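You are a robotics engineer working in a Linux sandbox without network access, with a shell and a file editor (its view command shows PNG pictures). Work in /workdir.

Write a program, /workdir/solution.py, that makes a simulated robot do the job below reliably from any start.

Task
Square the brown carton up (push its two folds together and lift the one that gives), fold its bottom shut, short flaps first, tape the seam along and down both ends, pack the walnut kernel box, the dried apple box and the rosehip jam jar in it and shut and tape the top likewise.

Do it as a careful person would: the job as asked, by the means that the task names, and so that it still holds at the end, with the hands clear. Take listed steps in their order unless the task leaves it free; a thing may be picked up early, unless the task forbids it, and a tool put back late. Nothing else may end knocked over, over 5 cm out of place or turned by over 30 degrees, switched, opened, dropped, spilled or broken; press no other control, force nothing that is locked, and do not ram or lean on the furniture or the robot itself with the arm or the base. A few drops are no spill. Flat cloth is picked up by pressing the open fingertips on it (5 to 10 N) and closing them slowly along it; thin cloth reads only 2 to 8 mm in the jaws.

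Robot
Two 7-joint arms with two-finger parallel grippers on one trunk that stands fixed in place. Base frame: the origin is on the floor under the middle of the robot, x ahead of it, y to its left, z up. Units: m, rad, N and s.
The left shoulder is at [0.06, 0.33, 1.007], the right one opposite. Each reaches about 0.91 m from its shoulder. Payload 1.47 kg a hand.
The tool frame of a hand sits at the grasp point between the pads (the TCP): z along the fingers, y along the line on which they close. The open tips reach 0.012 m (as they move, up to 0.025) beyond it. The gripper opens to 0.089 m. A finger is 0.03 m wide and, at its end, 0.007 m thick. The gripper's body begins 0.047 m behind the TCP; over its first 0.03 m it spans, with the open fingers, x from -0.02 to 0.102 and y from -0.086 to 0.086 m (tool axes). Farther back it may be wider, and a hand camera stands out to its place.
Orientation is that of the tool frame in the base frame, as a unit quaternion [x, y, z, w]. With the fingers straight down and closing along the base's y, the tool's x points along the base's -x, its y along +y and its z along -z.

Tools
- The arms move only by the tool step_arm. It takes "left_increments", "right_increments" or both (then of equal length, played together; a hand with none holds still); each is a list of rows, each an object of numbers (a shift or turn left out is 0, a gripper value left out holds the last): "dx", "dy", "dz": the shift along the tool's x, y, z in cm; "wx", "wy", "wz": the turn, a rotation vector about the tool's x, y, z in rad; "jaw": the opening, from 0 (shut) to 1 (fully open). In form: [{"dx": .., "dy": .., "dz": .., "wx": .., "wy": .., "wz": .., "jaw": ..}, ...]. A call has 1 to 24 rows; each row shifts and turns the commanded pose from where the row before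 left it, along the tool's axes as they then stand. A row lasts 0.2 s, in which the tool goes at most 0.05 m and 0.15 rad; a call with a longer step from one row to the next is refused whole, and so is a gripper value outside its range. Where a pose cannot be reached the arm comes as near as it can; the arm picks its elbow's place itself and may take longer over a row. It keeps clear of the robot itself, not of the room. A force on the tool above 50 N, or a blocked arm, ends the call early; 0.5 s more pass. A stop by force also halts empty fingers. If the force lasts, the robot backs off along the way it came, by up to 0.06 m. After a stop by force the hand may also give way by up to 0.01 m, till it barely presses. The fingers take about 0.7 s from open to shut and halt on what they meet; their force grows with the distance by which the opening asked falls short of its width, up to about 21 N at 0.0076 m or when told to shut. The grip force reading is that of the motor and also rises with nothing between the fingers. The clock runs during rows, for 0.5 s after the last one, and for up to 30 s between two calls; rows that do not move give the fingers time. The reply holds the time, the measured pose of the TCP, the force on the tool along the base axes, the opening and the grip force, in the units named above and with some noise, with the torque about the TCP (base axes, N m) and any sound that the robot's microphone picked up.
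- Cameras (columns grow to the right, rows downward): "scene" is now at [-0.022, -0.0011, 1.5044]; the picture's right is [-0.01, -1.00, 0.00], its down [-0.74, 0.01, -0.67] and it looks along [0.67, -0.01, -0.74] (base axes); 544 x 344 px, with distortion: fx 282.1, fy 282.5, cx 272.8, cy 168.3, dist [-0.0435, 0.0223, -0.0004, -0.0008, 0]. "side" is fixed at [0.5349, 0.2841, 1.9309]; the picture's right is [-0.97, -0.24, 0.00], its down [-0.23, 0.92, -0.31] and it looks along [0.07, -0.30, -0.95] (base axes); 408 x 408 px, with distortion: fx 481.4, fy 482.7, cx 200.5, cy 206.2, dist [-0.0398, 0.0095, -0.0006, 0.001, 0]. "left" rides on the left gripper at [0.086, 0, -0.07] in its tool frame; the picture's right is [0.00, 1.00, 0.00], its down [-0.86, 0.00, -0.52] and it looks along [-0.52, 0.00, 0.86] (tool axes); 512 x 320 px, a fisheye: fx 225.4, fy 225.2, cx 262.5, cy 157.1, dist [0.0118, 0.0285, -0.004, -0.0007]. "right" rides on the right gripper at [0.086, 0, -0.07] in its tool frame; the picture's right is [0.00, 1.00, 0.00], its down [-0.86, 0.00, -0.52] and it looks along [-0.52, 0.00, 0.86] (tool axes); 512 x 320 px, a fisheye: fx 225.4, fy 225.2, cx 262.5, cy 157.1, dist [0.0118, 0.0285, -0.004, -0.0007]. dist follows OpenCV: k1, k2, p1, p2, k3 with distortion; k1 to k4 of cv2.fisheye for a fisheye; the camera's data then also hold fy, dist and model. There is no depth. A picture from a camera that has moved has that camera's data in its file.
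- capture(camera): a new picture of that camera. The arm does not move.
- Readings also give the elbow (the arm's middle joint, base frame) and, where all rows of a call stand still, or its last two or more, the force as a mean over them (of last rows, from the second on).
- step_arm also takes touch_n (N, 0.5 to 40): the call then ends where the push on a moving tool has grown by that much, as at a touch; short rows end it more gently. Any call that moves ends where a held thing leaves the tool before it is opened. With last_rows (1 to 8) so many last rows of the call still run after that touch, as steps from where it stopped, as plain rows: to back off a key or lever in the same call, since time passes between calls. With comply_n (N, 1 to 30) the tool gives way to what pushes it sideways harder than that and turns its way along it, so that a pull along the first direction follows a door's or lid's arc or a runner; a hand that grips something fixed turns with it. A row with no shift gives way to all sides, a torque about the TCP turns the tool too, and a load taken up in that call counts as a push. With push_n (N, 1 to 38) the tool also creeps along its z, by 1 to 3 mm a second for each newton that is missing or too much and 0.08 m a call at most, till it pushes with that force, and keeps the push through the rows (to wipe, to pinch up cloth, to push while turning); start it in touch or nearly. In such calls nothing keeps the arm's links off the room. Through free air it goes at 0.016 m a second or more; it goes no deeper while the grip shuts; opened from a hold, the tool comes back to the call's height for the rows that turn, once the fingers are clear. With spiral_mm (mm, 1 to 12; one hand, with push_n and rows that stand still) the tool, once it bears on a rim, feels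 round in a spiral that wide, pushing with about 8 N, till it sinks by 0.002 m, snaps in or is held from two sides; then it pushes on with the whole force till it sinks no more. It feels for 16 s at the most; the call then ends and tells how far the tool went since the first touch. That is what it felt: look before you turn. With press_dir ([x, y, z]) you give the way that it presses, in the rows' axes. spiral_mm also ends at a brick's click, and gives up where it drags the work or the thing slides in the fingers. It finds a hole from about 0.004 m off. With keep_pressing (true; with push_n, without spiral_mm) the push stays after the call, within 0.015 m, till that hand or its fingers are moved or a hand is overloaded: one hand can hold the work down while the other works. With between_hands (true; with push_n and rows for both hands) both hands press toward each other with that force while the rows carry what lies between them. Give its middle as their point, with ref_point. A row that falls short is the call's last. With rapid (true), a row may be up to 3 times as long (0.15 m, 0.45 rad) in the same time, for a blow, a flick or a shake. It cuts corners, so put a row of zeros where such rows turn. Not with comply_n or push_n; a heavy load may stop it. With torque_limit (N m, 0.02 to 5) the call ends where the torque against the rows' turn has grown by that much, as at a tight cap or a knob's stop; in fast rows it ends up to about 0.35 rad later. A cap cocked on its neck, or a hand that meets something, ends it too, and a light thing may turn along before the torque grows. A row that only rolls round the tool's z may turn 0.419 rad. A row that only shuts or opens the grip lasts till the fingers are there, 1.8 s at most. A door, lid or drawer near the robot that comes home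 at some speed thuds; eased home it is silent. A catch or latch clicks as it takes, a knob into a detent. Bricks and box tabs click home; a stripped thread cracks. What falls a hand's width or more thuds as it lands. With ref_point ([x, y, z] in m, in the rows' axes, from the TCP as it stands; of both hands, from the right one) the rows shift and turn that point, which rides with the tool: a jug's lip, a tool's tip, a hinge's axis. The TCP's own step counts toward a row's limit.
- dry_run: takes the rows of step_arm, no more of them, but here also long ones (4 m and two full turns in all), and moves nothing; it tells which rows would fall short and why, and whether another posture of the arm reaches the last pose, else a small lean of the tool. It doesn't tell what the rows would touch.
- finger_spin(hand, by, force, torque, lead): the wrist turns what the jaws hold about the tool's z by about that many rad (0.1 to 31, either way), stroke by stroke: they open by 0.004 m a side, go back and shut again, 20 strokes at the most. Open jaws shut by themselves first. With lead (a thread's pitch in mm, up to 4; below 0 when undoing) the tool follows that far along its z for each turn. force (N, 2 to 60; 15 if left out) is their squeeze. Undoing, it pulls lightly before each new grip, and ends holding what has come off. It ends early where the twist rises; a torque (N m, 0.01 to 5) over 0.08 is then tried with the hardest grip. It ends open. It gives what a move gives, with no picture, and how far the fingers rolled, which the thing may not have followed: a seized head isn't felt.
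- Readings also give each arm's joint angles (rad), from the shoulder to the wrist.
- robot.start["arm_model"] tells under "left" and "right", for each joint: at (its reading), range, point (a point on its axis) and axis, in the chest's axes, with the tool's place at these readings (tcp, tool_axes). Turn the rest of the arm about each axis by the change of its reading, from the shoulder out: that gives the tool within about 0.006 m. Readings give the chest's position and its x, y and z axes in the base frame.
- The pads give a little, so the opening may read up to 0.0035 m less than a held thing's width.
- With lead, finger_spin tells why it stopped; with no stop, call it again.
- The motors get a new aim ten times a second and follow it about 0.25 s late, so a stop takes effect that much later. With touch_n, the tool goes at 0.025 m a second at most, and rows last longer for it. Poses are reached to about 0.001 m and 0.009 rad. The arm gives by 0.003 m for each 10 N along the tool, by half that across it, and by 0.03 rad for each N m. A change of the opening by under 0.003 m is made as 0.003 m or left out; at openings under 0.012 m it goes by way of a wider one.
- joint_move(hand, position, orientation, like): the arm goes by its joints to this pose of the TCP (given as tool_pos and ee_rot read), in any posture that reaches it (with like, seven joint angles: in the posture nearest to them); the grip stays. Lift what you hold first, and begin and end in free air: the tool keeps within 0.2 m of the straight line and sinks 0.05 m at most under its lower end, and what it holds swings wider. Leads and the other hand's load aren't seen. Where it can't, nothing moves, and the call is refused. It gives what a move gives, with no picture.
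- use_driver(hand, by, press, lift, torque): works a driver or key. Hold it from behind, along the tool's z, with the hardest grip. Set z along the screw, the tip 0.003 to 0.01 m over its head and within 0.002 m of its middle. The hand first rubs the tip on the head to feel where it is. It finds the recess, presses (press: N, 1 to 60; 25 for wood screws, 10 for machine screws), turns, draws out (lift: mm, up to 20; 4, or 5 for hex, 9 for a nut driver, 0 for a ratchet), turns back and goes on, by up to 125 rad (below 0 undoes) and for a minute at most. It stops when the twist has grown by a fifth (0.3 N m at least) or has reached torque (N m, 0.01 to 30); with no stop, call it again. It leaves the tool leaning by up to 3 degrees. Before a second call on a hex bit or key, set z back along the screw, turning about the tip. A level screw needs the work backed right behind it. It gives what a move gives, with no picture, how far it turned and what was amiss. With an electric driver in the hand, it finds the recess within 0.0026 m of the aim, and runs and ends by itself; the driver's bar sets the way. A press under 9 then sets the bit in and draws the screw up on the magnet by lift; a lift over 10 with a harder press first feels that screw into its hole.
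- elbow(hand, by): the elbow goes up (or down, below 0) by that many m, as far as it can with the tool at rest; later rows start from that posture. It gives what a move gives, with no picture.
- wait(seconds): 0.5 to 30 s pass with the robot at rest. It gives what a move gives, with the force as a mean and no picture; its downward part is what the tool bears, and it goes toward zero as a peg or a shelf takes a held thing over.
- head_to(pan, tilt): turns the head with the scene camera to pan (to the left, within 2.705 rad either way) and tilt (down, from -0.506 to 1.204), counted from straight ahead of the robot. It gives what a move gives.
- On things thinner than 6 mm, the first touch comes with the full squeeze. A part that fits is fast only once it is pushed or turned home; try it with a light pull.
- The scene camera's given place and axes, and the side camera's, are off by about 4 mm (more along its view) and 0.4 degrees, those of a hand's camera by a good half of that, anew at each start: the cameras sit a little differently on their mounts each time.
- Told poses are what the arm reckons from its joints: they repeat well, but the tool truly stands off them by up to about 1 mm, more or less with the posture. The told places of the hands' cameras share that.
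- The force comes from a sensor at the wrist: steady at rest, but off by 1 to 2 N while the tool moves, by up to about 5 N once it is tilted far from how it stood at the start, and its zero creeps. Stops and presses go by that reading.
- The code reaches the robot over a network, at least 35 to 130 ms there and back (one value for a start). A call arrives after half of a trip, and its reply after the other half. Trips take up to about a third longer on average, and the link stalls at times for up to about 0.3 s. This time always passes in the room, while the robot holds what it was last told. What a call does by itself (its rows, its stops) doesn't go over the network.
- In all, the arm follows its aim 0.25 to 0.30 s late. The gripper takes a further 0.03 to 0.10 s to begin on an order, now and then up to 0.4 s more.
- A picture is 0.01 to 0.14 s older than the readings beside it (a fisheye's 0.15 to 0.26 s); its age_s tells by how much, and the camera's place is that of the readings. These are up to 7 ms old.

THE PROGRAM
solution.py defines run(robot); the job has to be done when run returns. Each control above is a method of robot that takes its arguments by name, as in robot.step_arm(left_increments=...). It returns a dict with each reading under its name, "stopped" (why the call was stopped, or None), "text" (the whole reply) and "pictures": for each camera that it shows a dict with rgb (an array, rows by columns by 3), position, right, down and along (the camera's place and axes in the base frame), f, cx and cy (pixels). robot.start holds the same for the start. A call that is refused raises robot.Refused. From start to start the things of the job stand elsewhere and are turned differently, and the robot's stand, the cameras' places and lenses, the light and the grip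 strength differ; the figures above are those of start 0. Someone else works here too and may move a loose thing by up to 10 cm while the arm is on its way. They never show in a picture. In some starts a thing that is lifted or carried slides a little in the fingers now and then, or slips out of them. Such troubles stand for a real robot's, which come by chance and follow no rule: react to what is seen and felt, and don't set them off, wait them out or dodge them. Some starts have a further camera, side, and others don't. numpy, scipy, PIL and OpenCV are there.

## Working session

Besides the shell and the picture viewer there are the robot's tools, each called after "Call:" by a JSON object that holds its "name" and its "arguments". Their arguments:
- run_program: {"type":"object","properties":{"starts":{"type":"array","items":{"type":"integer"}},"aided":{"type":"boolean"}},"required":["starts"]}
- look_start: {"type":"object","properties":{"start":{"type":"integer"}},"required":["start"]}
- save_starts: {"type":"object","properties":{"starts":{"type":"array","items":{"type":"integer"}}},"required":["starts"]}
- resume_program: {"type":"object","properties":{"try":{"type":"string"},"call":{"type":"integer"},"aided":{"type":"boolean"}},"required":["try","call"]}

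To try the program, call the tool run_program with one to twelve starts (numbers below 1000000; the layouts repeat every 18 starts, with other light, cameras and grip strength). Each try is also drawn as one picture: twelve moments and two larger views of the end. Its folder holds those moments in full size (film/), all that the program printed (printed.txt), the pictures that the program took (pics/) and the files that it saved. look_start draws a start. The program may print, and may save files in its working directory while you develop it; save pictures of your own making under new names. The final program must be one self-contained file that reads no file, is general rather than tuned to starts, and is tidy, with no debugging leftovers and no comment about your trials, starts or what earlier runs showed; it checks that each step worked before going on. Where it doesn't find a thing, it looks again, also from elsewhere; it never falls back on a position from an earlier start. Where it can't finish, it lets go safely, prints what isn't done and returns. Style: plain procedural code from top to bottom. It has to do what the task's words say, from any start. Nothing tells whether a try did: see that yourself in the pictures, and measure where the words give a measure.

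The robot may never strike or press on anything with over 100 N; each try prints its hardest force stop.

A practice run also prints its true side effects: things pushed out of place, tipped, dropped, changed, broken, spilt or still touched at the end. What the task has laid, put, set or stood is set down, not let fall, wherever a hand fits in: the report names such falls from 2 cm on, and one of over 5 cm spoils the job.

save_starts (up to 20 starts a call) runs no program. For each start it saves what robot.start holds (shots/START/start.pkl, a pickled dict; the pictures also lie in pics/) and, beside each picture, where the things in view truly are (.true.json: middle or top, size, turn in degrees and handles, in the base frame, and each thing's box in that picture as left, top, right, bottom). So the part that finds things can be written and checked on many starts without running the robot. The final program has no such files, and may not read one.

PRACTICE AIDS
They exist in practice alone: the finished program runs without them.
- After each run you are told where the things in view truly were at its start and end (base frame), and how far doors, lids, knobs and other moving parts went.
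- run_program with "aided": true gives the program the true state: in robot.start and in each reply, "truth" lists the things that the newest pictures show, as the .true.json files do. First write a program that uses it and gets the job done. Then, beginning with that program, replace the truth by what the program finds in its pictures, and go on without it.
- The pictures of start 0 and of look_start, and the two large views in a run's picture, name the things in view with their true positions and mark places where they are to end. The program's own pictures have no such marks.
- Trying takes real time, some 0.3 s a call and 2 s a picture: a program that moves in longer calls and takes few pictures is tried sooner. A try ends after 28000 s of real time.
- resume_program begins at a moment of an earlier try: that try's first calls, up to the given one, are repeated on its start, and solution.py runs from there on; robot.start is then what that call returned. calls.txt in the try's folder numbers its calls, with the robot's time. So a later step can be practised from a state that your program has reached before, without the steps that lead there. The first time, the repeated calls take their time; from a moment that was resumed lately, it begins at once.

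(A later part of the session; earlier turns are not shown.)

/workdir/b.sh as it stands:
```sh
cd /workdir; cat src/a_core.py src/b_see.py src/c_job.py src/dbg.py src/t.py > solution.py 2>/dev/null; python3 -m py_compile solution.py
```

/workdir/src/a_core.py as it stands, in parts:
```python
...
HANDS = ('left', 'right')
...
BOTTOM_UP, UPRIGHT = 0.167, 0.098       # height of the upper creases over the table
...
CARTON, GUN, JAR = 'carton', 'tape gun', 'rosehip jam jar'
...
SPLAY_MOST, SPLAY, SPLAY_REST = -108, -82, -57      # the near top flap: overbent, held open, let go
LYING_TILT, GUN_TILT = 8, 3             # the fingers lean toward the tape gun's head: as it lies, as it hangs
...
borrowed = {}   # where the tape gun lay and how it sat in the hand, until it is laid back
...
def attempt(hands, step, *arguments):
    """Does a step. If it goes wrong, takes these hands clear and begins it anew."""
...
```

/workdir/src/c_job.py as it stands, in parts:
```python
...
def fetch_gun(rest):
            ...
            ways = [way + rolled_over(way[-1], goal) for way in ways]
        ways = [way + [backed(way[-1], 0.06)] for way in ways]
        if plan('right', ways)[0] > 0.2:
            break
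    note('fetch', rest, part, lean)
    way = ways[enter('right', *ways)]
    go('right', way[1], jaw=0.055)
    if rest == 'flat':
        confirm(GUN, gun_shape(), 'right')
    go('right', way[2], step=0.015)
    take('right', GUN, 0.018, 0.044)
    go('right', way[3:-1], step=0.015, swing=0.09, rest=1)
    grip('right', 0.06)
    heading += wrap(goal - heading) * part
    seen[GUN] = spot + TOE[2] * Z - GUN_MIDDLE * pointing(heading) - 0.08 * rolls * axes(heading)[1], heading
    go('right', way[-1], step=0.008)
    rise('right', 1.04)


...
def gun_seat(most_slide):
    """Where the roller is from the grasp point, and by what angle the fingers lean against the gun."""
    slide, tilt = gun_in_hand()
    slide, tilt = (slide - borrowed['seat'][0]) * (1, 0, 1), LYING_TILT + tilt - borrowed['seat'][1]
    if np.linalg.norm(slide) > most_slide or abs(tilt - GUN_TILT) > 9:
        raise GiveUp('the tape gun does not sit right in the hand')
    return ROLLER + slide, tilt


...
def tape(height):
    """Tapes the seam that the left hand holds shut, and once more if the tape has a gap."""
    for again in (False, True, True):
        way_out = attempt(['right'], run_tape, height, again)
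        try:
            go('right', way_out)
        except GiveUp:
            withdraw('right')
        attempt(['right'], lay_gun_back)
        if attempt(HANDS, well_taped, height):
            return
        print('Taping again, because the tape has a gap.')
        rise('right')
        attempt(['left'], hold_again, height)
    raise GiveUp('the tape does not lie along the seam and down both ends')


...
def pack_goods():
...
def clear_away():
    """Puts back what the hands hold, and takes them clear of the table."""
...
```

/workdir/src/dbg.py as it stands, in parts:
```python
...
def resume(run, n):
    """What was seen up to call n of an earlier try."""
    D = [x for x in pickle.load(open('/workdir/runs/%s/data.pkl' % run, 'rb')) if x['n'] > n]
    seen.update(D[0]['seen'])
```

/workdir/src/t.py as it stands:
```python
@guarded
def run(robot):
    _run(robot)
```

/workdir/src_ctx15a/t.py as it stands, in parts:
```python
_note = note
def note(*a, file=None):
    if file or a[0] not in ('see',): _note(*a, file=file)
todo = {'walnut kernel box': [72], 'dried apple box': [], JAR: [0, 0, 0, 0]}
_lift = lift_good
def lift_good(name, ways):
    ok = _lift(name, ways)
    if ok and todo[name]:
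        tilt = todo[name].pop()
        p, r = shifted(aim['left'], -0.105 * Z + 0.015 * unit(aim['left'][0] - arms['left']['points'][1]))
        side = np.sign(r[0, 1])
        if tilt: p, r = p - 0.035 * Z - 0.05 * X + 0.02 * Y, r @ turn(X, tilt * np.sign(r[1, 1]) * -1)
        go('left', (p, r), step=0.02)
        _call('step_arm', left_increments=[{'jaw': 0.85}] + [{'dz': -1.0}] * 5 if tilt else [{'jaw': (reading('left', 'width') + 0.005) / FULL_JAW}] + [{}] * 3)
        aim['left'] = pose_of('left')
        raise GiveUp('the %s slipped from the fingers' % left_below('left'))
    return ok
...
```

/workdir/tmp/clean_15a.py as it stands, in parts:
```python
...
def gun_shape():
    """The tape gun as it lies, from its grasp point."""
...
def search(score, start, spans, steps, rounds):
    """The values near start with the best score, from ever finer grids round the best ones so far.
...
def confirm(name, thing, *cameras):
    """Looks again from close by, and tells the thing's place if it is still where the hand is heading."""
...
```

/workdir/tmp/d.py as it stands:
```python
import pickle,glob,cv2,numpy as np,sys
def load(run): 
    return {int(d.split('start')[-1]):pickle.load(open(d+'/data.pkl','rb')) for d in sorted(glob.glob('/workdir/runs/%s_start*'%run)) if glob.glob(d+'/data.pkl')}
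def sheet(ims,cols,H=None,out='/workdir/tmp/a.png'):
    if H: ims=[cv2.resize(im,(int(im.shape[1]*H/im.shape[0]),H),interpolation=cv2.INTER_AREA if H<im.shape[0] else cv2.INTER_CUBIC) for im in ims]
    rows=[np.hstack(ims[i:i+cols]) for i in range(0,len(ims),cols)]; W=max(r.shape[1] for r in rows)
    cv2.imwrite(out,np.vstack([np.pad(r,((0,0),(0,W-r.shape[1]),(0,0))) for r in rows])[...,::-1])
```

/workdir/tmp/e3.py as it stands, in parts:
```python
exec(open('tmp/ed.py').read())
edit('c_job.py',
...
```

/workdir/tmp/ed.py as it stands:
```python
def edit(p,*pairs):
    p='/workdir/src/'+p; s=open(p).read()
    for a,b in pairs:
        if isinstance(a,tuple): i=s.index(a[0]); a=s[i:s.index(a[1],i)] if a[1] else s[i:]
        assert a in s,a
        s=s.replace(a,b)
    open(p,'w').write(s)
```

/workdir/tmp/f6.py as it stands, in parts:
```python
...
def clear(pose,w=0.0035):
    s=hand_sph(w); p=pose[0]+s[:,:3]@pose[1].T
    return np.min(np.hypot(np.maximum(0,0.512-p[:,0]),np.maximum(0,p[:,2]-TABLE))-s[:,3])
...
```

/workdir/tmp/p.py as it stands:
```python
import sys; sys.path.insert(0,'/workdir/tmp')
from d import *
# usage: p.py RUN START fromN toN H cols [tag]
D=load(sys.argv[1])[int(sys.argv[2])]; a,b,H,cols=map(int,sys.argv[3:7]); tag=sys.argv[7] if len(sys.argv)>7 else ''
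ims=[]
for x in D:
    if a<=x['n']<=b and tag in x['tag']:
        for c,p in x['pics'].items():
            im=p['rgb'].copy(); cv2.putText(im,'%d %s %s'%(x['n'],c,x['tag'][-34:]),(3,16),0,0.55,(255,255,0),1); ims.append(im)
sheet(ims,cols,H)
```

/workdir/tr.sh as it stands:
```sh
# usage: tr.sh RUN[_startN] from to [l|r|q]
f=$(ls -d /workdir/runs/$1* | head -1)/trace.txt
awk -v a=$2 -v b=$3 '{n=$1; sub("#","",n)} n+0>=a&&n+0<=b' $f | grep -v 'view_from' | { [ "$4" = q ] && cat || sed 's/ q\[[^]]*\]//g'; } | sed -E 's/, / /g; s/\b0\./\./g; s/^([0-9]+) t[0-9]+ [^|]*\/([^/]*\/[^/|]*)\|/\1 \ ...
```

Call:
{"name": "run_program", "arguments": {"starts": [100], "aided": true}}

```text
start 100: the program ran to its end; ended at 483 s after 254 calls; force stops 0; side effects: none; picture: runs/122_start100/film.png
truly, at the start (base frame, m): walnut kernel box middle [0.664, 0.128, 0.769], turned -82.0 degrees; brown carton inside top [0.627, -0.187, 0.813], turned -110.0 degrees; dried apple box middle [0.57, 0.114, 0.767], turned -76.0 degrees; rosehip jam jar middle [0.755, 0.141, 0.781], turned -72.0 degrees; brown carton back bottom flap middle [0.541, -0.305, 0.751], turned to 0.0 degrees (shut 90.0, open 0.0); brown carton front bottom flap middle [0.588, -0.173, 0.742], turned to 0.0 degrees (shut 90.0, open 0.0); brown carton left bottom flap middle [0.602, -0.146, 0.748], turned to 0.0 degrees (shut 90.0, open 0.0); brown carton back wall middle [0.62, -0.333, 0.751], turned to 178.0 degrees (shut 90.0, open 0.0); brown carton left wall middle [0.677, -0.172, 0.748], turned to 2.0 degrees (shut 90.0, open 0.0); produce board middle [0.661, 0.127, 0.744], turned -82.0 degrees; brown carton back top flap middle [0.699, -0.361, 0.751], turned to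 0.0 degrees (shut 90.0, open 0.0); brown carton left top flap middle [0.752, -0.199, 0.748], turned to 0.0 degrees (shut 90.0, open 0.0); brown carton front top flap middle [0.746, -0.229, 0.742], turned to 0.0 degrees (shut 90.0, open 0.0)
truly, at the end (base frame, m): brown carton middle [0.551, -0.25, 0.859], turned -43.0 degrees; walnut kernel box middle [0.664, 0.128, 0.769], turned -82.0 degrees; brown carton inside top [0.6, -0.198, 0.901], turned -43.0 degrees; dried apple box middle [0.57, 0.114, 0.767], turned -76.0 degrees; rosehip jam jar middle [0.755, 0.141, 0.781], turned -72.0 degrees; brown carton left bottom flap middle [0.553, -0.154, 0.904], turned to 88.1 degrees (shut 90.0, open 0.0); brown carton front bottom flap middle [0.57, -0.229, 0.929], turned to 52.7 degrees (shut 90.0, open 0.0); brown carton back bottom flap middle [0.633, -0.169, 0.929], turned to 52.4 degrees (shut 90.0, open 0.0); brown carton left wall middle [0.527, -0.129, 0.859], turned to 88.3 degrees (shut 90.0, open 0.0); brown carton right bottom flap middle [0.65, -0.244, 0.904], turned to 88.1 degrees (shut 90.0, open 0.0); brown carton back wall middle [0.652, -0.148, 0.859], turned to 91.7 degrees (shut 90.0, open 0.0); brown carton left top flap middle [0.528, -0.13, 0.779], turned to 1.4 degrees (shut 90.0, open 0.0); brown carton right wall middle [0.676, -0.269, 0.859], turned to 88.3 degrees (shut 90.0, open 0.0); blue tape gun middle [0.709, -0.552, 0.769], turned -14.0 degrees; brown carton front top flap middle [0.55, -0.25, 0.775], turned to -0.9 degrees (shut 90.0, open 0.0); brown carton back top flap middle [0.651, -0.149, 0.775], turned to 1.4 degrees (shut 90.0, open 0.0)
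truly, parts that move: brown carton back bottom flap turns from 90 (shut) to 0 (open) degrees: 0 at the start, -1.6 to 90.3 on the way, 52.4 at the end; brown carton front bottom flap turns from 90 (shut) to 0 (open) degrees: 0 at the start, -1.5 to 90.3 on the way, 52.7 at the end; brown carton left bottom flap turns from 90 (shut) to 0 (open) degrees: 0 at the start, 0 to 119.6 on the way, 88.1 at the end; brown carton back wall turns from 90 (shut) to 0 (open) degrees: 178 at the start, 45 to 178 on the way, 91.7 at the end; brown carton left wall turns from 90 (shut) to 0 (open) degrees: 2 at the start, 2 to 135 on the way, 88.3 at the end; brown carton back top flap turns from 90 (shut) to 0 (open) degrees: 0 at the start, 0 to 3.1 on the way, 1.4 at the end; brown carton left top flap turns from 90 (shut) to 0 (open) degrees: 0 at the start, 0 to 2.6 on the way, 1.4 at the end; brown carton front top flap turns from 90 (shut) to 0 (open) degrees: 0 at the start, -0.9 to 1.4 on the way, -0.9 at the end
Trying again, because the tape gun does not sit right in the hand.
Trying again, because the tape gun is no longer where it was.
Trying again, because the tape gun does not sit right in the hand.
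Trying again, because the tape gun does not sit right in the hand.
Trying again, because the tape gun is no longer where it was.
Stopping, because the tape gun does not sit right in the hand. Not done: taping the bottom, turning the carton over, packing the goods, shutting the top, taping the top.
Trying again, because the tape gun is no longer where it was.
#254 DONE
```

```bash
cd /workdir; grep "in hand\|tape gun\|felt\|laid" runs/122_start100/trace.txt | cut -c1-170; python3 tmp/p.py 122 100 118 160 300 4
```

```text
#13 see survey tape gun (0.671 -0.555 -17) q1.07 moved 36 err -9 6 -3.7 
#118 see tape/run_tape/take_gun/find_gun tape gun (0.678 -0.561 -14) q1.66 moved 9  
#122 see tape/run_tape/take_gun/confirm tape gun (0.677 -0.561 -13) q1.53 moved 2 err -1 2 -0.4 
#126 in hand [-0.0001 0.0016 -0.0009] 7.6 1.4
#130 in hand [0.0036 0.0013 -0.0004] 16.9 1.5
#135 felt 0.0157
#137 laid [0.0000 -0.200 0.400]
#141 see tape/run_tape/lay_gun_back/confirm tape gun (0.658 -0.557 -14) q1.61 moved 19 err -0 1 -0.2 
#146 see tape/run_tape/take_gun/find_gun tape gun (0.659 -0.557 -15) q1.64 moved 1  
#150 see tape/run_tape/take_gun/confirm tape gun (0.658 -0.557 -14) q1.52 moved 1 err -1 1 -0.2 
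#154 in hand [0.0002 0.0008 -0.0020] 8.9 1.4
#158 in hand [0.0010 0.0013 0.0009] 10.9 1.3
#165 in hand [0.0016 0.0014 0.0017] 13.0 1.6
#172 felt 0.0126
#174 laid [-0.200 -0.500 -0.500]
#178 see tape/run_tape/lay_gun_back/confirm tape gun (0.661 -0.558 -14) q1.60 moved 16 err -1 1 -0.2 
#181 see tape/run_tape/take_gun/find_gun tape gun (0.662 -0.557 -15) q1.63 moved 1  
#185 see tape/run_tape/take_gun/confirm tape gun (0.660 -0.558 -14) q1.52 moved 2 err -2 1 -0.2 
#189 in hand [-0.0004 0.0015 0.0005] 6.5 1.4
#193 in hand [0.0037 0.0011 -0.0001] 17.2 1.6
#198 felt 0.0158
#200 laid [0.0000 -1.100 0.300]
#204 see tape/run_tape/lay_gun_back/confirm tape gun (0.642 -0.553 -15) q1.62 moved 19 err -0 3 -0.9 
#209 see tape/run_tape/take_gun/find_gun tape gun (0.642 -0.552 -15) q1.62 moved 1  
#213 see tape/run_tape/take_gun/confirm tape gun (0.641 -0.553 -15) q1.52 moved 2 err -1 2 -0.9 
#217 in hand [-0.0010 0.0010 0.0011] 6.8 1.4
#221 in hand [0.0014 0.0013 0.0009] 12.6 1.4
#228 felt 0.0152
#230 laid [-0.300 -0.200 0.400]
#234 see clear_away/lay_gun_back/confirm tape gun (0.641 -0.553 -15) q1.62 moved 20 err -0 3 -0.9 
#239 see clear_away/lay_gun_back/take_gun/find_gun tape gun (0.641 -0.552 -15) q1.63 moved 1 err -0 3 -1.2 
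#243 see clear_away/lay_gun_back/take_gun/confirm tape gun (0.640 -0.553 -15) q1.51 moved 2 err -1 2 -0.9 
#247 in hand [-0.0005 0.0019 -0.0009] 7.6 1.4
#248 laid [-0.500 -0.100 -1.6]
#252 see clear_away/lay_gun_back/confirm tape gun (0.661 -0.557 -15) q1.62 moved 1 err 0 2 -0.9 
```

View /workdir/tmp/a.png

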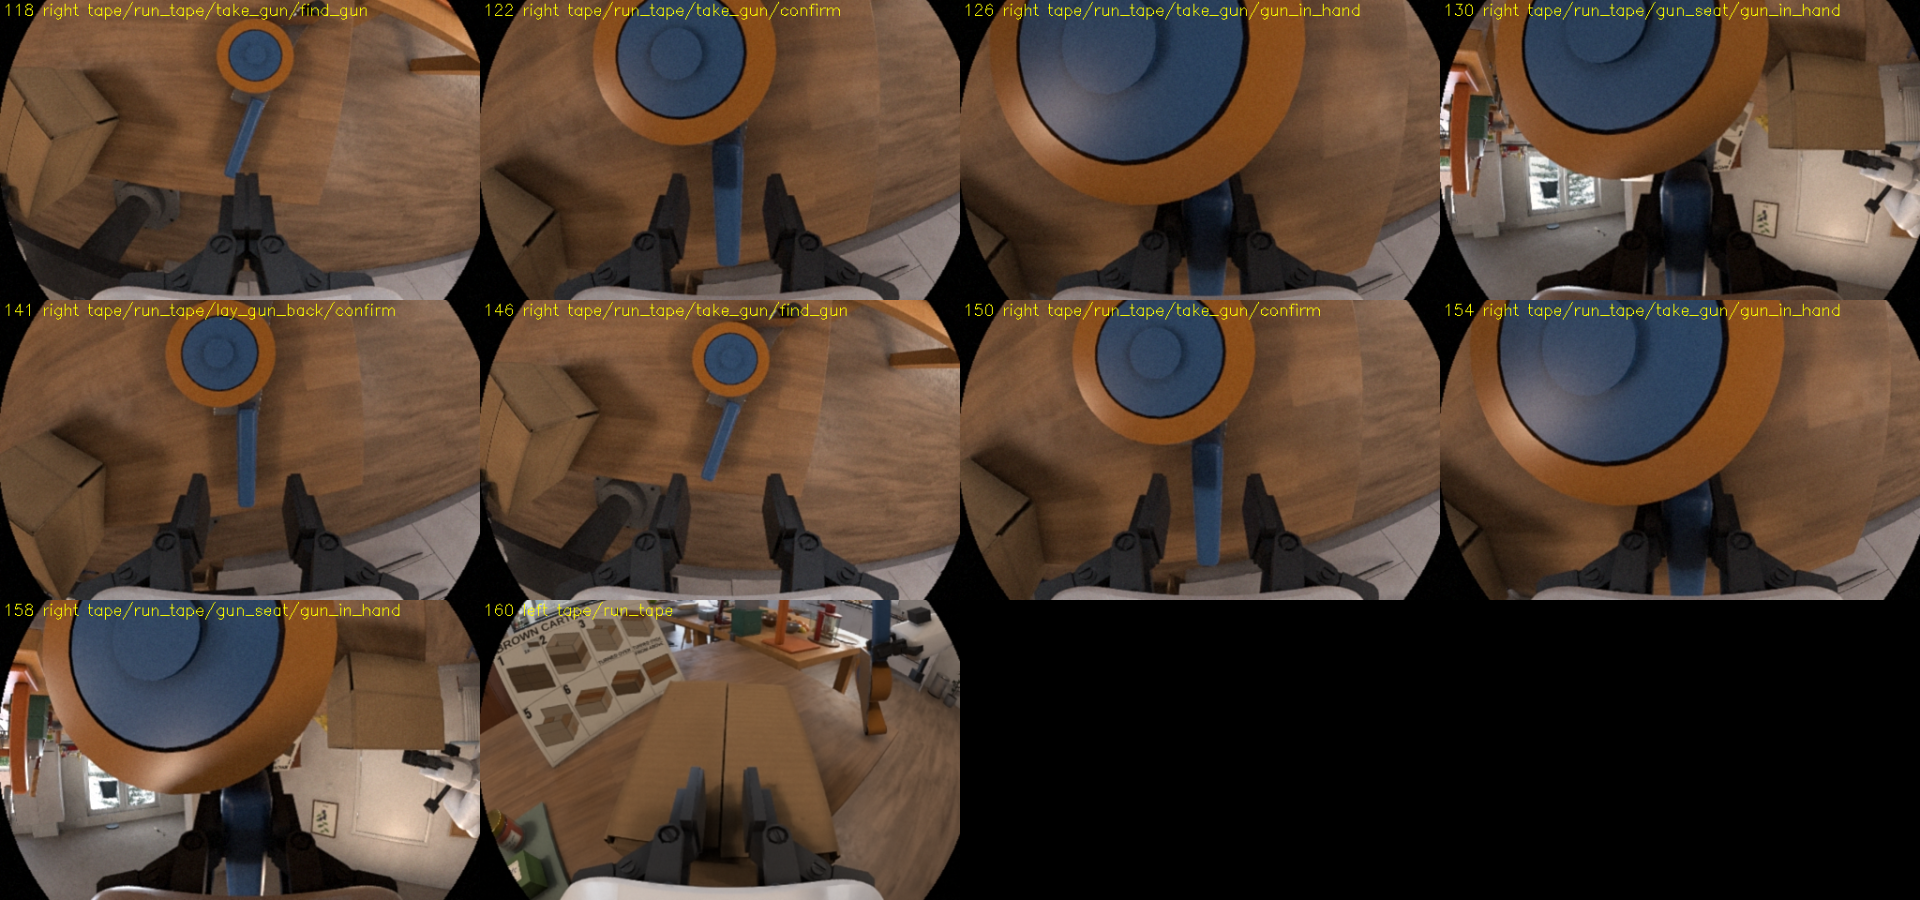

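```bash
cd /workdir; python3 - <<'EOF'
import glob,re,os
rows=[]
for f in sorted(glob.glob('runs/*/trace.txt')):
    n=int(f.split('/')[1][:3])
    if n<84: continue
    L=open(f).read().split('\n'); v=[]; 
    for l in L:
        m=re.search(r'in hand \[(\S+) (\S+) (\S+)\] (\S+)',l)
        if m: v.append('%.0f'%float(m[4]))
        if 'felt' in l and l.startswith('#'): v.append('f%.0f|'%(1000*float(l.split()[-1])))
    if len(v)>8: rows.append((f.split('/')[1],' '.join(v)))
for r in rows: print(*r)
EOF
grep -n "grip_force" -r runs/122_start100/*.txt | head -3; ls runs/122_start100; sh tr.sh 122_start100 122 140 r
```

```text
086_start55 12 42 12 12 12 12 42 14 12 13 12 42 14 13 13 11 29 10 9 10
086_start61 12 42 10 10 9 11 42 9 9 9
086_start63 12 43 9 10 10 12 43 9 9 9
086_start64 11 43 8 8 8 11 43 7 7 8
086_start65 11 37 7 7 7 10 35 6 6 7
086_start66 12 41 7 7 8 12 42 9 9 9
093_start67 6 3 3 3 2 f2| 7 2 3 3 3 f1|
093_start69 7 5 5 5 4 f-5| 7 4 4 5 6 f-1|
093_start70 7 2 2 2 2 f-3| 7 3 6 7 6 f4|
093_start71 7 4 4 4 4 f-0| 7 4 6 6 5 f2|
093_start72 8 3 2 2 3 f2| 7 4 4 4 4 f6|
093_start73 7 3 4 3 4 f-2| 8 4 3 3 3 f-3|
093_start74 8 3 3 3 3 f-1| 7 2 2 2 2 f-2|
094_start68 7 3 4 3 4 f-2| 7 3 3 3 3 f-3|
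096_start80 6 2 4 f91| 7 2 6 6 4 f4| 7 2 2 2 1 f-2|
096_start82 8 3 3 3 3 f-4| 8 3 2 4 2 f-6| 8 4 4 4 3 f-4| 8 3 4 3 4 f-5|
104_start80 7 2 f-2| 7 2 f-2| 7 2 f-0| 7 2
122_start100 8 17 f16| 9 11 13 f13| 6 17 f16| 7 13 f15| 8
calls.txt
data.pkl
film
film.png
pics
printed.txt
solution.py
trace.txt
#122 see tape/run_tape/take_gun/confirm tape gun (.677 -.561 -13) q1.53 moved 2 err -1 2 -.4 
123 run_tape:1498/take_gun:1333 | [.677 -.561 .772] F[-.2 -.3 .5] w0.0452
124 take_gun:1334/take:343 | [.677 -.561 .772] F[-.3 .0 .2] w0.0221
125 look:1937/look:560 | [.677 -.561 .772] F[-.8 .2 .4] w0.0221
#126 in hand [-.0001 .0016 -.0009] 7.6 1.4
127 attempt:474/run_tape:1500 | [.689 -.504 .826] F[.0 .3 -1.4] w0.0221
128 attempt:474/run_tape:1500 | [.62 -.591 .943] F[.0 -1.0 -3.3] w0.0221
129 look:1937/look:560 | [.62 -.59 .943] F[.0 -1.2 -1.8] w0.0221
#130 in hand [.0036 .0013 -.0004] 16.9 1.5
131 run_tape:1497/lay_gun_back:1356 | [.619 -.591 1.017] F[-.8 -1.8 -2.2] w0.0221
132 run_tape:1497/lay_gun_back:1357 | [.619 -.591 1.017] F[-.8 -1.2 -2.2] w0.0221
133 run_tape:1497/lay_gun_back:1358 | [.619 -.592 .945] F[-.7 -1.3 -1.9] w0.0221
134 run_tape:1497/lay_gun_back:1358 | [.618 -.591 .943] F[-.4 -1.4 -1.3] w0.0221
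135 run_tape:1497/lay_gun_back:1358 | [.618 -.591 .944] F[-.3 -1.6 -2.3] w0.0221
#135 felt .0157
136 run_tape:1497/lay_gun_back:1365 | [.649 -.476 .79] F[-1.1 .3 -2.4] w0.0221
137 run_tape:1497/lay_gun_back:1365 | [.657 -.557 .773] F[.0 -.2 .4] w0.0221
#137 laid [.0000 -.200 .400]
138 run_tape:1497/lay_gun_back:1367 | [.657 -.557 .772] F[-.2 .1 .7] w0.0449
139 run_tape:1497/lay_gun_back:1368 | [.656 -.556 .921] F[-.2 .1 .1] w0.0449
140 look:1937/look:560 | [.656 -.556 .922] F[-.4 -.1 .2] w0.0449
```

```bash
cd /workdir; python3 - <<'EOF'
exec(open('tmp/ed.py').read())
edit('c_job.py',
("abs(tilt - GUN_TILT) > 9:", "not -9 < tilt - GUN_TILT < 18:"),
("""    confirm(GUN, gun_shape(), 'right')
    borrowed.clear()
""", """    confirm(GUN, gun_shape(), 'right')
"""),
("""        attempt(['right'], lay_gun_back)
        if attempt(HANDS, well_taped""", """        attempt(['right'], lay_gun_back)
        borrowed.clear()
        if attempt(HANDS, well_taped"""))
open('src/t.py','w').write('''
_note = note
def quiet(*a):
    if a[0] in ('in hand', 'felt', 'tape', 'corner'): note(*a)
    _note(*a, file=open('trace.txt', 'a'))

@guarded
def run(robot):
    resume('122_start100', 115)
    tape(BOTTOM_UP)
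    attempt(HANDS, turn_over)
    pack_goods()
    attempt(HANDS, shut_flaps, UPRIGHT, SPLAY_REST)
    tape(UPRIGHT)
    clear_away()
''')
EOF
sh b.sh; sed -n 113,119p runs/122_start100/calls.txt; sh tr.sh 122_start100 112 118 r
```

```text
113 203.6 s step_arm
114 203.7 s capture
115 204.6 s capture
116 208.2 s joint_move
117 209.2 s step_arm
118 209.3 s capture
119 214.4 s joint_move
112 shut_flaps:1218/fold_long_flaps:1204 | [.574 -.286 1.093] F[-.6 .1 .1] w0.0000
113 look:1937/look:560 | [.573 -.286 1.093] F[-.2 .2 -.2] w0.0000
#115 see shut_flaps carton (.613 -.203 53) q0.36 moved 4 err 0 -4 .8 bb=90 fb=90 lb=90 lw=88 rb=90
117 look:1937/look:560 | [.65 -.555 1.005] F[.1 -.2 .5] w0.0000
#118 see tape/run_tape/take_gun/find_gun tape gun (.678 -.561 -14) q1.66 moved 9  
```

Call:
{"name": "resume_program", "arguments": {"try": "122_start100", "call": 115, "aided": true}}

```text
start 100: the program ran to its end; ended at 1234 s after 548 calls; force stops 0; side effects: none; picture: runs/123_start100/film.png
truly, at the start (base frame, m): walnut kernel box middle [0.664, 0.128, 0.769], turned -82.0 degrees; brown carton inside top [0.627, -0.187, 0.813], turned -110.0 degrees; dried apple box middle [0.57, 0.114, 0.767], turned -76.0 degrees; rosehip jam jar middle [0.755, 0.141, 0.781], turned -72.0 degrees; brown carton back bottom flap middle [0.541, -0.305, 0.751], turned to 0.0 degrees (shut 90.0, open 0.0); brown carton front bottom flap middle [0.588, -0.173, 0.742], turned to 0.0 degrees (shut 90.0, open 0.0); brown carton left bottom flap middle [0.602, -0.146, 0.748], turned to 0.0 degrees (shut 90.0, open 0.0); brown carton back wall middle [0.62, -0.333, 0.751], turned to 178.0 degrees (shut 90.0, open 0.0); brown carton left wall middle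 [0.677, -0.172, 0.748], turned to 2.0 degrees (shut 90.0, open 0.0); produce board middle [0.661, 0.127, 0.744], turned -82.0 degrees; brown carton back top flap middle [0.699, -0.361, 0.751], turned to 0.0 degrees (shut 90.0, open 0.0); brown carton left top flap middle [0.752, -0.199, 0.748], turned to 0.0 degrees (shut 90.0, open 0.0); brown carton front top flap middle [0.746, -0.229, 0.742], turned to 0.0 degrees (shut 90.0, open 0.0)
truly, at the end (base frame, m): brown carton middle [0.652, -0.142, 0.79], turned -35.0 degrees; walnut kernel box middle [0.669, -0.247, 0.767], turned -123.0 degrees; brown carton inside top [0.61, -0.2, 0.748], turned -35.0 degrees; dried apple box middle [0.553, -0.167, 0.765], turned -125.0 degrees; rosehip jam jar middle [0.613, -0.215, 0.777], turned 45.0 degrees; brown carton right top flap middle [0.666, -0.241, 0.834], turned to 89.8 degrees (shut 90.0, open 0.0); brown carton back top flap middle [0.594, -0.233, 0.838], turned to 89.5 degrees (shut 90.0, open 0.0); brown carton front top flap middle [0.631, -0.171, 0.838], turned to 90.1 degrees (shut 90.0, open 0.0); brown carton right wall middle [0.695, -0.261, 0.79], turned to 87.7 degrees (shut 90.0, open 0.0); brown carton left top flap middle [0.559, -0.163, 0.834], turned to 89.8 degrees (shut 90.0, open 0.0); brown carton back wall middle [0.573, -0.262, 0.79], turned to 92.3 degrees (shut 90.0, open 0.0); brown carton left wall middle [0.529, -0.143, 0.79], turned to 87.7 degrees (shut 90.0, open 0.0); brown carton back bottom flap middle [0.594, -0.233, 0.742], turned to 90.0 degrees (shut 90.0, open 0.0); brown carton front bottom flap middle [0.631, -0.171, 0.742], turned to 90.0 degrees (shut 90.0, open 0.0); brown carton left bottom flap middle [0.559, -0.163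, 0.745], turned to 89.7 degrees (shut 90.0, open 0.0); blue tape gun middle [0.726, -0.557, 0.769], turned -15.0 degrees
truly, parts that move: brown carton back bottom flap turns from 90 (shut) to 0 (open) degrees: 0 at the start, -1.6 to 90.3 on the way, 90 at the end; brown carton front bottom flap turns from 90 (shut) to 0 (open) degrees: 0 at the start, -1.5 to 90.4 on the way, 90 at the end; brown carton left bottom flap turns from 90 (shut) to 0 (open) degrees: 0 at the start, 0 to 119.6 on the way, 89.7 at the end; brown carton back wall turns from 90 (shut) to 0 (open) degrees: 178 at the start, 45 to 178 on the way, 92.3 at the end; brown carton left wall turns from 90 (shut) to 0 (open) degrees: 2 at the start, 2 to 135 on the way, 87.7 at the end; brown carton back top flap turns from 90 (shut) to 0 (open) degrees: 0 at the start, -107.8 to 90.3 on the way, 89.5 at the end; brown carton left top flap turns from 90 (shut) to 0 (open) degrees: 0 at the start, -0.5 to 118.6 on the way, 89.8 at the end; brown carton front top flap turns from 90 (shut) to 0 (open) degrees: 0 at the start, -0.1 to 90.3 on the way, 90.1 at the end
508/attempt:474/run_tape:1502/tape_seam:1463/bear:1410 step_arm right hand out of reach, approached as far as the arm can: row 2 (row 2: joint 2, 5 at its end (1 is at the shoulder); short by 0.005 m and 0.017 rad) F [-0.0000 2.0 12.0] [-4.0 0.0000 -1.000]
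#407 !! tape:1508/attempt:474/run_tape:1502/tape_seam:1463/bear:1410 step_arm right hand out of reach, approached as far as the arm can: row 2 (row 2: joint 2, 5 at its end (1 is at the shoulder); short by 0.008 m and 0.017 rad) F [-0.0000 2.0 12.0] [-5.0 -0.0000 -1.000]
Trying again, because the right hand cannot reach its place.
#408 !! tape:1508/attempt:481/withdraw:461 step_arm right hand out of reach, approached as far as the arm can: row 3 (row 3: the arm would meet the robot's body; short by 0.037 m and 0.0 rad) F [-0.0000 2.0 12.0] [-2.0 -2.0 -2.0]
#408 refused right [-0.677 -1.7 1.5 2.7 2.3 0.951 1.154] it found no way there; nothing moved
#408 refused right [-0.572 -1.8 1.5 2.8 2.5 0.951 1.112] it found no way there; nothing moved
#408 refused right [-0.507 -1.8 1.5 2.8 2.6 0.951 1.085] it found no way there; nothing moved
#408 refused right [-0.572 -1.8 1.5 2.8 2.5 0.951 1.112] it found no way there; nothing moved
#408 refused right [-0.637 -1.7 1.5 2.7 2.3 0.951 1.138] it found no way there; nothing moved
#408 refused right [-0.703 -1.6 1.5 2.6 2.2 0.951 1.164] it found no way there; nothing moved
#408 refused right [-0.768 -1.5 1.5 2.6 2.1 0.951 1.191] it found no way there; nothing moved
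#409 !! tape:1508/attempt:474/run_tape:1496/lay_gun_back:1356 joint_move the left wrist leant on something, up to 14 N F [2.0 -1.000 12.0] [-8.0 -1.000 3.0]
#410 !! tape:1508/attempt:474/run_tape:1496/lay_gun_back:1356 joint_move the left wrist leant on something, up to 13 N F [3.0 -1.000 13.0] [-11.0 -1.000 3.0]
#411 !! tape:1508/attempt:474/run_tape:1496/lay_gun_back:1356 joint_move the left wrist leant on something, up to 9 N F [4.0 1.000 12.0] [-4.0 1.000 -3.0]
#425 felt 0.0158
#442 in hand [0.0003 0.0016 0.0003] 7.2 1.4
#446 in hand [0.0014 0.0013 0.0018] 12.1 1.4
#453 in hand [0.0037 0.0015 0.0010] 16.6 1.6
#465 in hand [0.0029 -0.0019 0.0010] 17.2 1.5
#468 corner [0.600 -0.600 0.300] 0.0221
#484 in hand [0.0027 0.0004 0.0015] 13.0 1.3
#486 corner [0.400 -0.800 1.300] 0.0221
#501 felt 0.0211
Trying again, because the tape gun is no longer where it was.
#520 in hand [-0.0003 0.0011 0.0004] 6.8 1.4
#535 tape [0.444 0.660 0.789 1.057 1.066 0.969]
#535 tape [0.862 0.815 0.726 0.973 0.958 0.999]
#541 DONE
```

```bash
cd /workdir; grep -v refused runs/123_start100/printed.txt | cut -c1-260 | head -42; sh tr.sh 123_start100 376 412 q | cut -c1-200
```

```text
#11 in hand [-0.0002 0.0015 0.0002] 6.9 1.4
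#15 in hand [0.0024 0.0015 0.0007] 14.1 1.5
#22 in hand [0.0034 0.0015 0.0000] 16.8 1.6
#33 in hand [0.0025 -0.0030 0.0000] 18.0 1.5
#36 corner [-0.1000 -0.200 0.700] 0.0221
#49 in hand [0.0032 0.0000 -0.0002] 15.6 1.3
#51 corner [-0.1000 -0.400 1.100] 0.0221
#68 felt 0.0236
Trying again, because the tape gun is no longer where it was.
#87 in hand [0.0003 0.0015 -0.0005] 7.0 1.4
#102 tape [0.507 0.644 0.783 1.108 1.107 1.122]
#102 tape [0.855 0.821 0.737 1.004 0.980 0.974]
#191 UNSEEN pack_goods/pack/pick_up/room_wanted rosehip jam jar (0.727 0.129 0) q0.20 moved 31 err -28 -12 0.0 
#311 in hand [0.0002 0.0014 -0.0004] 7.5 1.4
#315 in hand [0.0009 0.0010 0.0015] 8.8 1.3
#322 in hand [0.0036 0.0014 -0.0002] 17.2 1.6
Trying again, because the roller does not bear on the carton.
#336 felt 0.0213
Trying again, because the tape gun is no longer where it was.
#355 in hand [0.0005 0.0018 0.0003] 7.0 1.4
#359 in hand [0.0038 0.0011 0.0009] 15.9 1.5
#366 in hand [0.0037 0.0009 0.0004] 16.4 1.6
#380 in hand [0.0028 -0.0034 -0.0011] 18.1 1.5
#383 corner [0.100 -0.200 0.400] 0.0221
#399 in hand [0.0043 0.0000 -0.0002] 15.0 1.3
#401 corner [-0.200 -0.200 1.100] 0.0221
#405 !! tape:1508/attempt:474/run_tape:1502/tape_seam:1463/bear:1410 step_arm right hand out of reach, approached as far as the arm can: row 1 (row 1: joint 2, 5 at its end (1 is at the shoulder); short by 0.004 m and 0.017 rad) F [-0.0000 2.0 12.0] [-4.0 0.00
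#406 !! tape:1508/attempt:474/run_tape:1502/tape_seam:1463/bear:1410 step_arm right hand out of reach, approached as far as the arm can: row 2 (row 2: joint 2, 5 at its end (1 is at the shoulder); short by 0.005 m and 0.017 rad) F [-0.0000 2.0 12.0] [-4.0 0.00
#407 !! tape:1508/attempt:474/run_tape:1502/tape_seam:1463/bear:1410 step_arm right hand out of reach, approached as far as the arm can: row 2 (row 2: joint 2, 5 at its end (1 is at the shoulder); short by 0.008 m and 0.017 rad) F [-0.0000 2.0 12.0] [-5.0 -0.0
Trying again, because the right hand cannot reach its place.
#408 !! tape:1508/attempt:481/withdraw:461 step_arm right hand out of reach, approached as far as the arm can: row 3 (row 3: the arm would meet the robot's body; short by 0.037 m and 0.0 rad) F [-0.0000 2.0 12.0] [-2.0 -2.0 -2.0]
#409 !! tape:1508/attempt:474/run_tape:1496/lay_gun_back:1356 joint_move the left wrist leant on something, up to 14 N F [2.0 -1.000 12.0] [-8.0 -1.000 3.0]
#410 !! tape:1508/attempt:474/run_tape:1496/lay_gun_back:1356 joint_move the left wrist leant on something, up to 13 N F [3.0 -1.000 13.0] [-11.0 -1.000 3.0]
#411 !! tape:1508/attempt:474/run_tape:1496/lay_gun_back:1356 joint_move the left wrist leant on something, up to 9 N F [4.0 1.000 12.0] [-4.0 1.000 -3.0]
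#425 felt 0.0158
#442 in hand [0.0003 0.0016 0.0003] 7.2 1.4
#446 in hand [0.0014 0.0013 0.0018] 12.1 1.4
#453 in hand [0.0037 0.0015 0.0010] 16.6 1.6
#465 in hand [0.0029 -0.0019 0.0010] 17.2 1.5
#468 corner [0.600 -0.600 0.300] 0.0221
#484 in hand [0.0027 0.0004 0.0015] 13.0 1.3
#486 corner [0.400 -0.800 1.300] 0.0221
#376 heard: rip
376 tape_seam:1436/bear:1410 | [.541 -.152 .86] F[-1.7 1.2 12.1] w0.0221 q[.2 1.3 1.0 1.9 .2 -1.2 -1.0] | [.773 -.333 .985] F[2.2 -4.8 -2.2] w0.0231 q[-.8 .8 .7 1.4 1.0 .9 1.6]
#376 bear [-.102 -.0150 0 114 5.5] [3.3 -2.6 -.200] .0231
377 tape_seam:1436/bear:1410 | [.541 -.152 .86] F[-1.8 1.0 12.1] w0.0221 q[.2 1.3 1.0 1.9 .2 -1.2 -1.0] | [.772 -.333 .986] F[2.6 -4.9 -1.6] w0.0231 q[-.8 .8 .7 1.4 1.0 .9 1.6]
#377 bear [-.102 -.0150 0 114 5.5] [3.7 -2.7 .400] .0231
378 tape_seam:1436/bear:1410 | [.541 -.152 .86] F[-1.9 1.0 11.9] w0.0221 q[.2 1.3 1.0 1.9 .2 -1.2 -1.0] | [.772 -.332 .987] F[2.4 -5.4 -1.6] w0.0231 q[-.8 .8 .7 1.4 1.0 .9 1.6]
#378 bear [-.102 -.0150 0 114 5.5] [3.5 -3.2 .400] .0231
379 look:1937/look:560 | [.541 -.152 .86] F[-1.8 1.2 12.1] w0.0221 q[.2 1.3 1.0 1.9 .2 -1.2 -1.0] | [.772 -.332 .987] F[2.6 -5.2 -1.6] w0.0231 q[-.8 .8 .7 1.4 1.0 .9 1.6]
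#380 in hand [.0028 -.0034 -.0011] 18.1 1.5
#381 heard: rip
381 run_tape:1502/tape_seam:1444 | [.541 -.152 .86] F[-1.7 .9 12.0] w0.0221 q[.2 1.3 1.0 1.9 .2 -1.2 -1.0] | [.733 -.3 1.032] F[1.3 -4.6 .3] w0.0224 q[-.9 .6 .9 1.7 1.1 .8 1.3]
#382 heard: rip
382 run_tape:1502/tape_seam:1444 | [.541 -.152 .86] F[-1.3 1.0 11.9] w0.0221 q[.2 1.3 1.0 1.9 .2 -1.2 -1.0] | [.68 -.261 1.051] F[-1.1 -2.6 -1.7] w0.0221 q[-1.1 .3 1.1 2.0 1.5 .7 .9]
383 run_tape:1502/tape_seam:1444 | [.541 -.152 .86] F[-1.4 .9 11.9] w0.0221 q[.2 1.3 1.0 1.9 .2 -1.2 -1.0] | [.676 -.258 1.049] F[-1.0 -2.4 -1.6] w0.0221 q[-1.1 .3 1.1 2.0 1.5 .7 .9]
#383 corner [.100 -.200 .400] .0221
384 tape_seam:1448/bear:1410 | [.541 -.152 .86] F[-.8 .3 11.5] w0.0221 q[.2 1.3 1.0 1.9 .2 -1.2 -1.0] | [.677 -.255 1.047] F[-.5 -2.0 13.8] w0.0221 q[-1.1 .3 1.1 2.0 1.5 .7 .8]
#384 bear [-.0920 .0020 90 80 9] [.600 .200 15.8] .0221
385 tape_seam:1448/bear:1410 | [.541 -.152 .86] F[-1.1 .6 11.7] w0.0221 q[.2 1.3 1.0 1.9 .2 -1.2 -1.0] | [.676 -.256 1.047] F[-.5 -1.7 7.9] w0.0221 q[-1.1 .3 1.1 2.0 1.5 .7 .8]
#385 bear [-.0920 .0020 90 80 9] [.600 .500 9.9] .0221
#386 heard: rip
386 tape_seam:1448/bear:1410 | [.541 -.152 .86] F[-1.1 .6 11.5] w0.0221 q[.2 1.3 1.0 1.9 .2 -1.2 -1.0] | [.653 -.239 1.047] F[.0 -2.9 10.0] w0.0221 q[-1.1 .2 1.1 2.1 1.6 .8 .9]
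#386 bear [-.0450 .0020 90 85 9] [1.100 -.700 12.0] .0221
387 tape_seam:1448/bear:1410 | [.541 -.152 .86] F[-1.1 .8 11.7] w0.0221 q[.2 1.3 1.0 1.9 .2 -1.2 -1.0] | [.653 -.239 1.047] F[-.1 -3.0 7.3] w0.0221 q[-1.1 .2 1.1 2.1 1.6 .8 .9]
#387 bear [-.0450 .0020 90 85 9] [1.000 -.800 9.3] .0221
#388 heard: rip
388 tape_seam:1448/bear:1410 | [.541 -.152 .86] F[-1.1 .7 11.7] w0.0221 q[.2 1.3 1.0 1.9 .2 -1.2 -1.0] | [.636 -.226 1.045] F[-.1 -3.0 7.3] w0.0221 q[-1.1 .1 1.1 2.1 1.6 .8 1.0]
#388 bear [-.0050 .0020 90 90 9] [1.000 -.800 9.3] .0221
389 run_tape:1502/tape_seam:1449 | [.541 -.15 .875] F[1.3 .5 -1.6] w0.0221 q[.1 1.3 1.1 1.9 .3 -1.2 -1.1] | [.636 -.226 1.045] F[-.7 -2.9 7.1] w0.0221 q[-1.1 .1 1.1 2.1 1.6 .9 1.0]
390 run_tape:1502/tape_seam:1450 | [.601 -.111 .88] F[1.4 .9 -1.5] w0.0000 q[-.5 1.4 1.3 1.9 -.4 -.0 -1.1] | [.636 -.226 1.045] F[-.8 -3.3 7.4] w0.0221 q[-1.1 .1 1.1 2.1 1.6 .9 1.0]
391 tape_seam:1451/hold_down:1390 | [.616 -.124 .878] F[1.3 .7 -1.5] w0.0000 q[-.4 1.5 1.3 1.8 -.4 .0 -1.1] | [.636 -.226 1.045] F[-.9 -3.0 7.3] w0.0221 q[-1.1 .1 1.1 2.1 1.6 .9 1.0]
392 tape_seam:1451/hold_down:1391 | [.616 -.124 .878] F[1.2 .8 -1.5] w0.0000 q[-.4 1.5 1.3 1.8 -.4 .0 -1.1] | [.636 -.226 1.044] F[-.9 -2.9 7.2] w0.0221 q[-1.1 .1 1.1 2.1 1.6 .9 1.0]
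393 tape_seam:1451/hold_down:1392 | [.616 -.124 .861] F[.0 2.4 3.1] w0.0000 q[-.4 1.5 1.3 1.8 -.4 -.0 -1.1] | [.636 -.226 1.045] F[-.6 -3.0 6.9] w0.0221 q[-1.1 .1 1.1 2.1 1.6 .9 1.0]
394 tape_seam:1451/hold_down:1393 | [.616 -.123 .861] F[-2.1 4.3 11.7] w0.0000 q[-.4 1.5 1.3 1.8 -.4 -.0 -1.2] | [.636 -.226 1.045] F[-.4 -3.0 6.8] w0.0221 q[-1.1 .1 1.1 2.1 1.6 .8 1.0]
395 tape_seam:1451/hold_down:1393 | [.616 -.123 .861] F[-2.5 4.5 13.0] w0.0000 q[-.4 1.5 1.3 1.8 -.4 -.0 -1.2] | [.635 -.226 1.045] F[-.4 -2.9 6.8] w0.0221 q[-1.1 .1 1.1 2.1 1.6 .8 1.0]
#396 heard: rip rip
396 tape_seam:1453/bear:1410 | [.617 -.123 .861] F[-2.2 4.2 13.0] w0.0000 q[-.4 1.5 1.3 1.8 -.4 -.0 -1.2] | [.571 -.177 1.047] F[-.7 -2.2 5.7] w0.0221 q[-1.1 -.4 1.0 2.4 1.9 1.1 .8]
#396 bear [.0400 .0020 90 80 8] [.400 .0000 7.7] .0221
#397 heard: rip rip
397 tape_seam:1453/bear:1410 | [.617 -.123 .861] F[-2.2 4.0 12.9] w0.0000 q[-.4 1.5 1.3 1.8 -.4 -.0 -1.2] | [.479 -.108 1.033] F[-.6 -2.9 5.8] w0.0221 q[-.7 -.9 1.0 2.7 2.3 1.0 .6]
#397 bear [.0850 .0020 90 60 8] [.500 -.700 7.8] .0221
398 look:1937/look:560 | [.617 -.123 .861] F[-2.2 3.9 12.9] w0.0000 q[-.4 1.5 1.3 1.8 -.4 -.0 -1.2] | [.479 -.108 1.033] F[-.6 -2.9 5.9] w0.0221 q[-.7 -.9 1.0 2.7 2.3 1.0 .6]
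#399 in hand [.0043 .0000 -.0002] 15.0 1.3
#400 heard: rip
400 run_tape:1502/tape_seam:1457 | [.617 -.124 .861] F[-2.3 3.9 13.1] w0.0000 q[-.4 1.5 1.3 1.8 -.4 -.0 -1.2] | [.402 -.049 .985] F[-1.4 -2.9 -1.3] w0.0221 q[-.4 -1.2 1.4 2.9 2.9 .8 .4]
401 run_tape:1502/tape_seam:1457 | [.617 -.124 .861] F[-2.1 3.7 12.9] w0.0000 q[-.4 1.5 1.3 1.8 -.4 -.0 -1.2] | [.388 -.038 .959] F[-1.3 -2.4 -.9] w0.0221 q[-.4 -1.3 1.5 2.9 3.1 .7 .4]
#401 corner [-.200 -.200 1.100] .0221
#402 heard: rip
402 tape_seam:1463/bear:1410 | [.617 -.124 .861] F[-1.1 2.9 12.8] w0.0000 q[-.4 1.5 1.3 1.8 -.4 -.0 -1.2] | [.402 -.047 .964] F[-5.0 .3 -.7] w0.0228 q[-.4 -1.3 1.5 2.9 3.0 .8 .4]
#402 bear [.102 -.0120 180 32 5.5] [-3.7 2.7 .200] .0228
403 tape_seam:1463/bear:1410 | [.617 -.124 .861] F[-1.1 2.7 12.7] w0.0000 q[-.4 1.5 1.3 1.8 -.4 -.0 -1.2] | [.403 -.048 .964] F[-5.1 .7 -.5] w0.0231 q[-.4 -1.3 1.5 2.9 3.0 .8 .4]
#403 bear [.102 -.0120 180 32 5.5] [-3.8 3.1 .400] .0231
#404 heard: rip
404 tape_seam:1463/bear:1410 | [.617 -.124 .861] F[-.3 1.9 12.5] w0.0000 q[-.4 1.5 1.3 1.8 -.4 -.0 -1.2] | [.403 -.046 .941] F[-4.1 -.1 -1.3] w0.0228 q[-.3 -2.0 2.0 2.9 3.1 .8 1.2]
#404 bear [.102 -.0350 180 32 5.5] [-2.8 2.3 -.400] .0228
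405 tape_seam:1463/bear:1410 | [.617 -.124 .861] F[-.3 1.8 12.5] w0.0000 q[-.4 1.5 1.3 1.8 -.4 -.0 -1.2] | [.403 -.046 .941] F[-4.0 .0 -1.3] w0.0228 q[-.3 -2.0 2.0 2.9 3.1 .8 1.2]
#405 bear [.102 -.0350 180 32 5.5] [-2.7 2.4 -.400] .0228
406 tape_seam:1463/bear:1410 | [.617 -.124 .861] F[-.3 2.0 12.4] w0.0000 q[-.4 1.5 1.3 1.8 -.4 -.0 -1.2] | [.405 -.048 .943] F[-4.5 .0 -.9] w0.0238 q[-.3 -2.0 2.0 2.9 3.1 .9 1.2]
#406 bear [.102 -.0350 180 32 5.5] [-3.2 2.4 .0000] .0238
#407 heard: rip
407 tape_seam:1463/bear:1410 | [.617 -.124 .861] F[-.2 1.8 12.5] w0.0000 q[-.4 1.5 1.3 1.8 -.4 -.0 -1.2] | [.405 -.048 .939] F[-4.6 -.3 -.8] w0.0241 q[-.3 -2.0 2.0 2.9 3.1 .8 1.2]
408 attempt:481/withdraw:461 | [.617 -.124 .861] F[-.3 1.9 12.5] w0.0000 q[-.4 1.5 1.3 1.8 -.4 -.0 -1.2] | [.406 -.051 1.014] F[-1.5 -2.3 -1.5] w0.0221 q[-.4 -1.9 1.6 2.9 2.7 1.0 1.1]
#409 heard: snap
409 run_tape:1496/lay_gun_back:1356 | [.62 -.124 .861] F[1.8 -1.1 12.5] w0.0000 q[-.4 1.5 1.3 1.8 -.4 -.0 -1.2] | [.466 -.024 .925] F[-7.9 -.6 3.2] w0.0221 q[-.8 -1.4 1.4 2.5 1.9 .9 1.2]
410 run_tape:1496/lay_gun_back:1356 | [.621 -.123 .861] F[2.9 -.8 12.7] w0.0000 q[-.4 1.5 1.3 1.8 -.4 -.0 -1.2] | [.477 -.025 .929] F[-10.6 -.9 3.3] w0.0221 q[-.9 -1.3 1.4 2.4 1.8 .9 1.2]
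411 run_tape:1496/lay_gun_back:1356 | [.621 -.123 .861] F[3.9 .6 11.5] w0.0000 q[-.4 1.5 1.3 1.8 -.4 -.0 -1.2] | [.492 -.028 .937] F[-3.8 .9 -2.8] w0.0228 q[-.9 -1.1 1.4 2.4 1.7 .9 1.3]
412 run_tape:1496/lay_gun_back:1356 | [.62 -.123 .861] F[3.6 .7 11.5] w0.0000 q[-.4 1.5 1.3 1.8 -.4 -.0 -1.2] | [.509 -.038 .955] F[-3.3 -.5 -2.8] w0.0238 q[-1.0 -1.0 1.4 2.3 1.5 .9 1.3]
```

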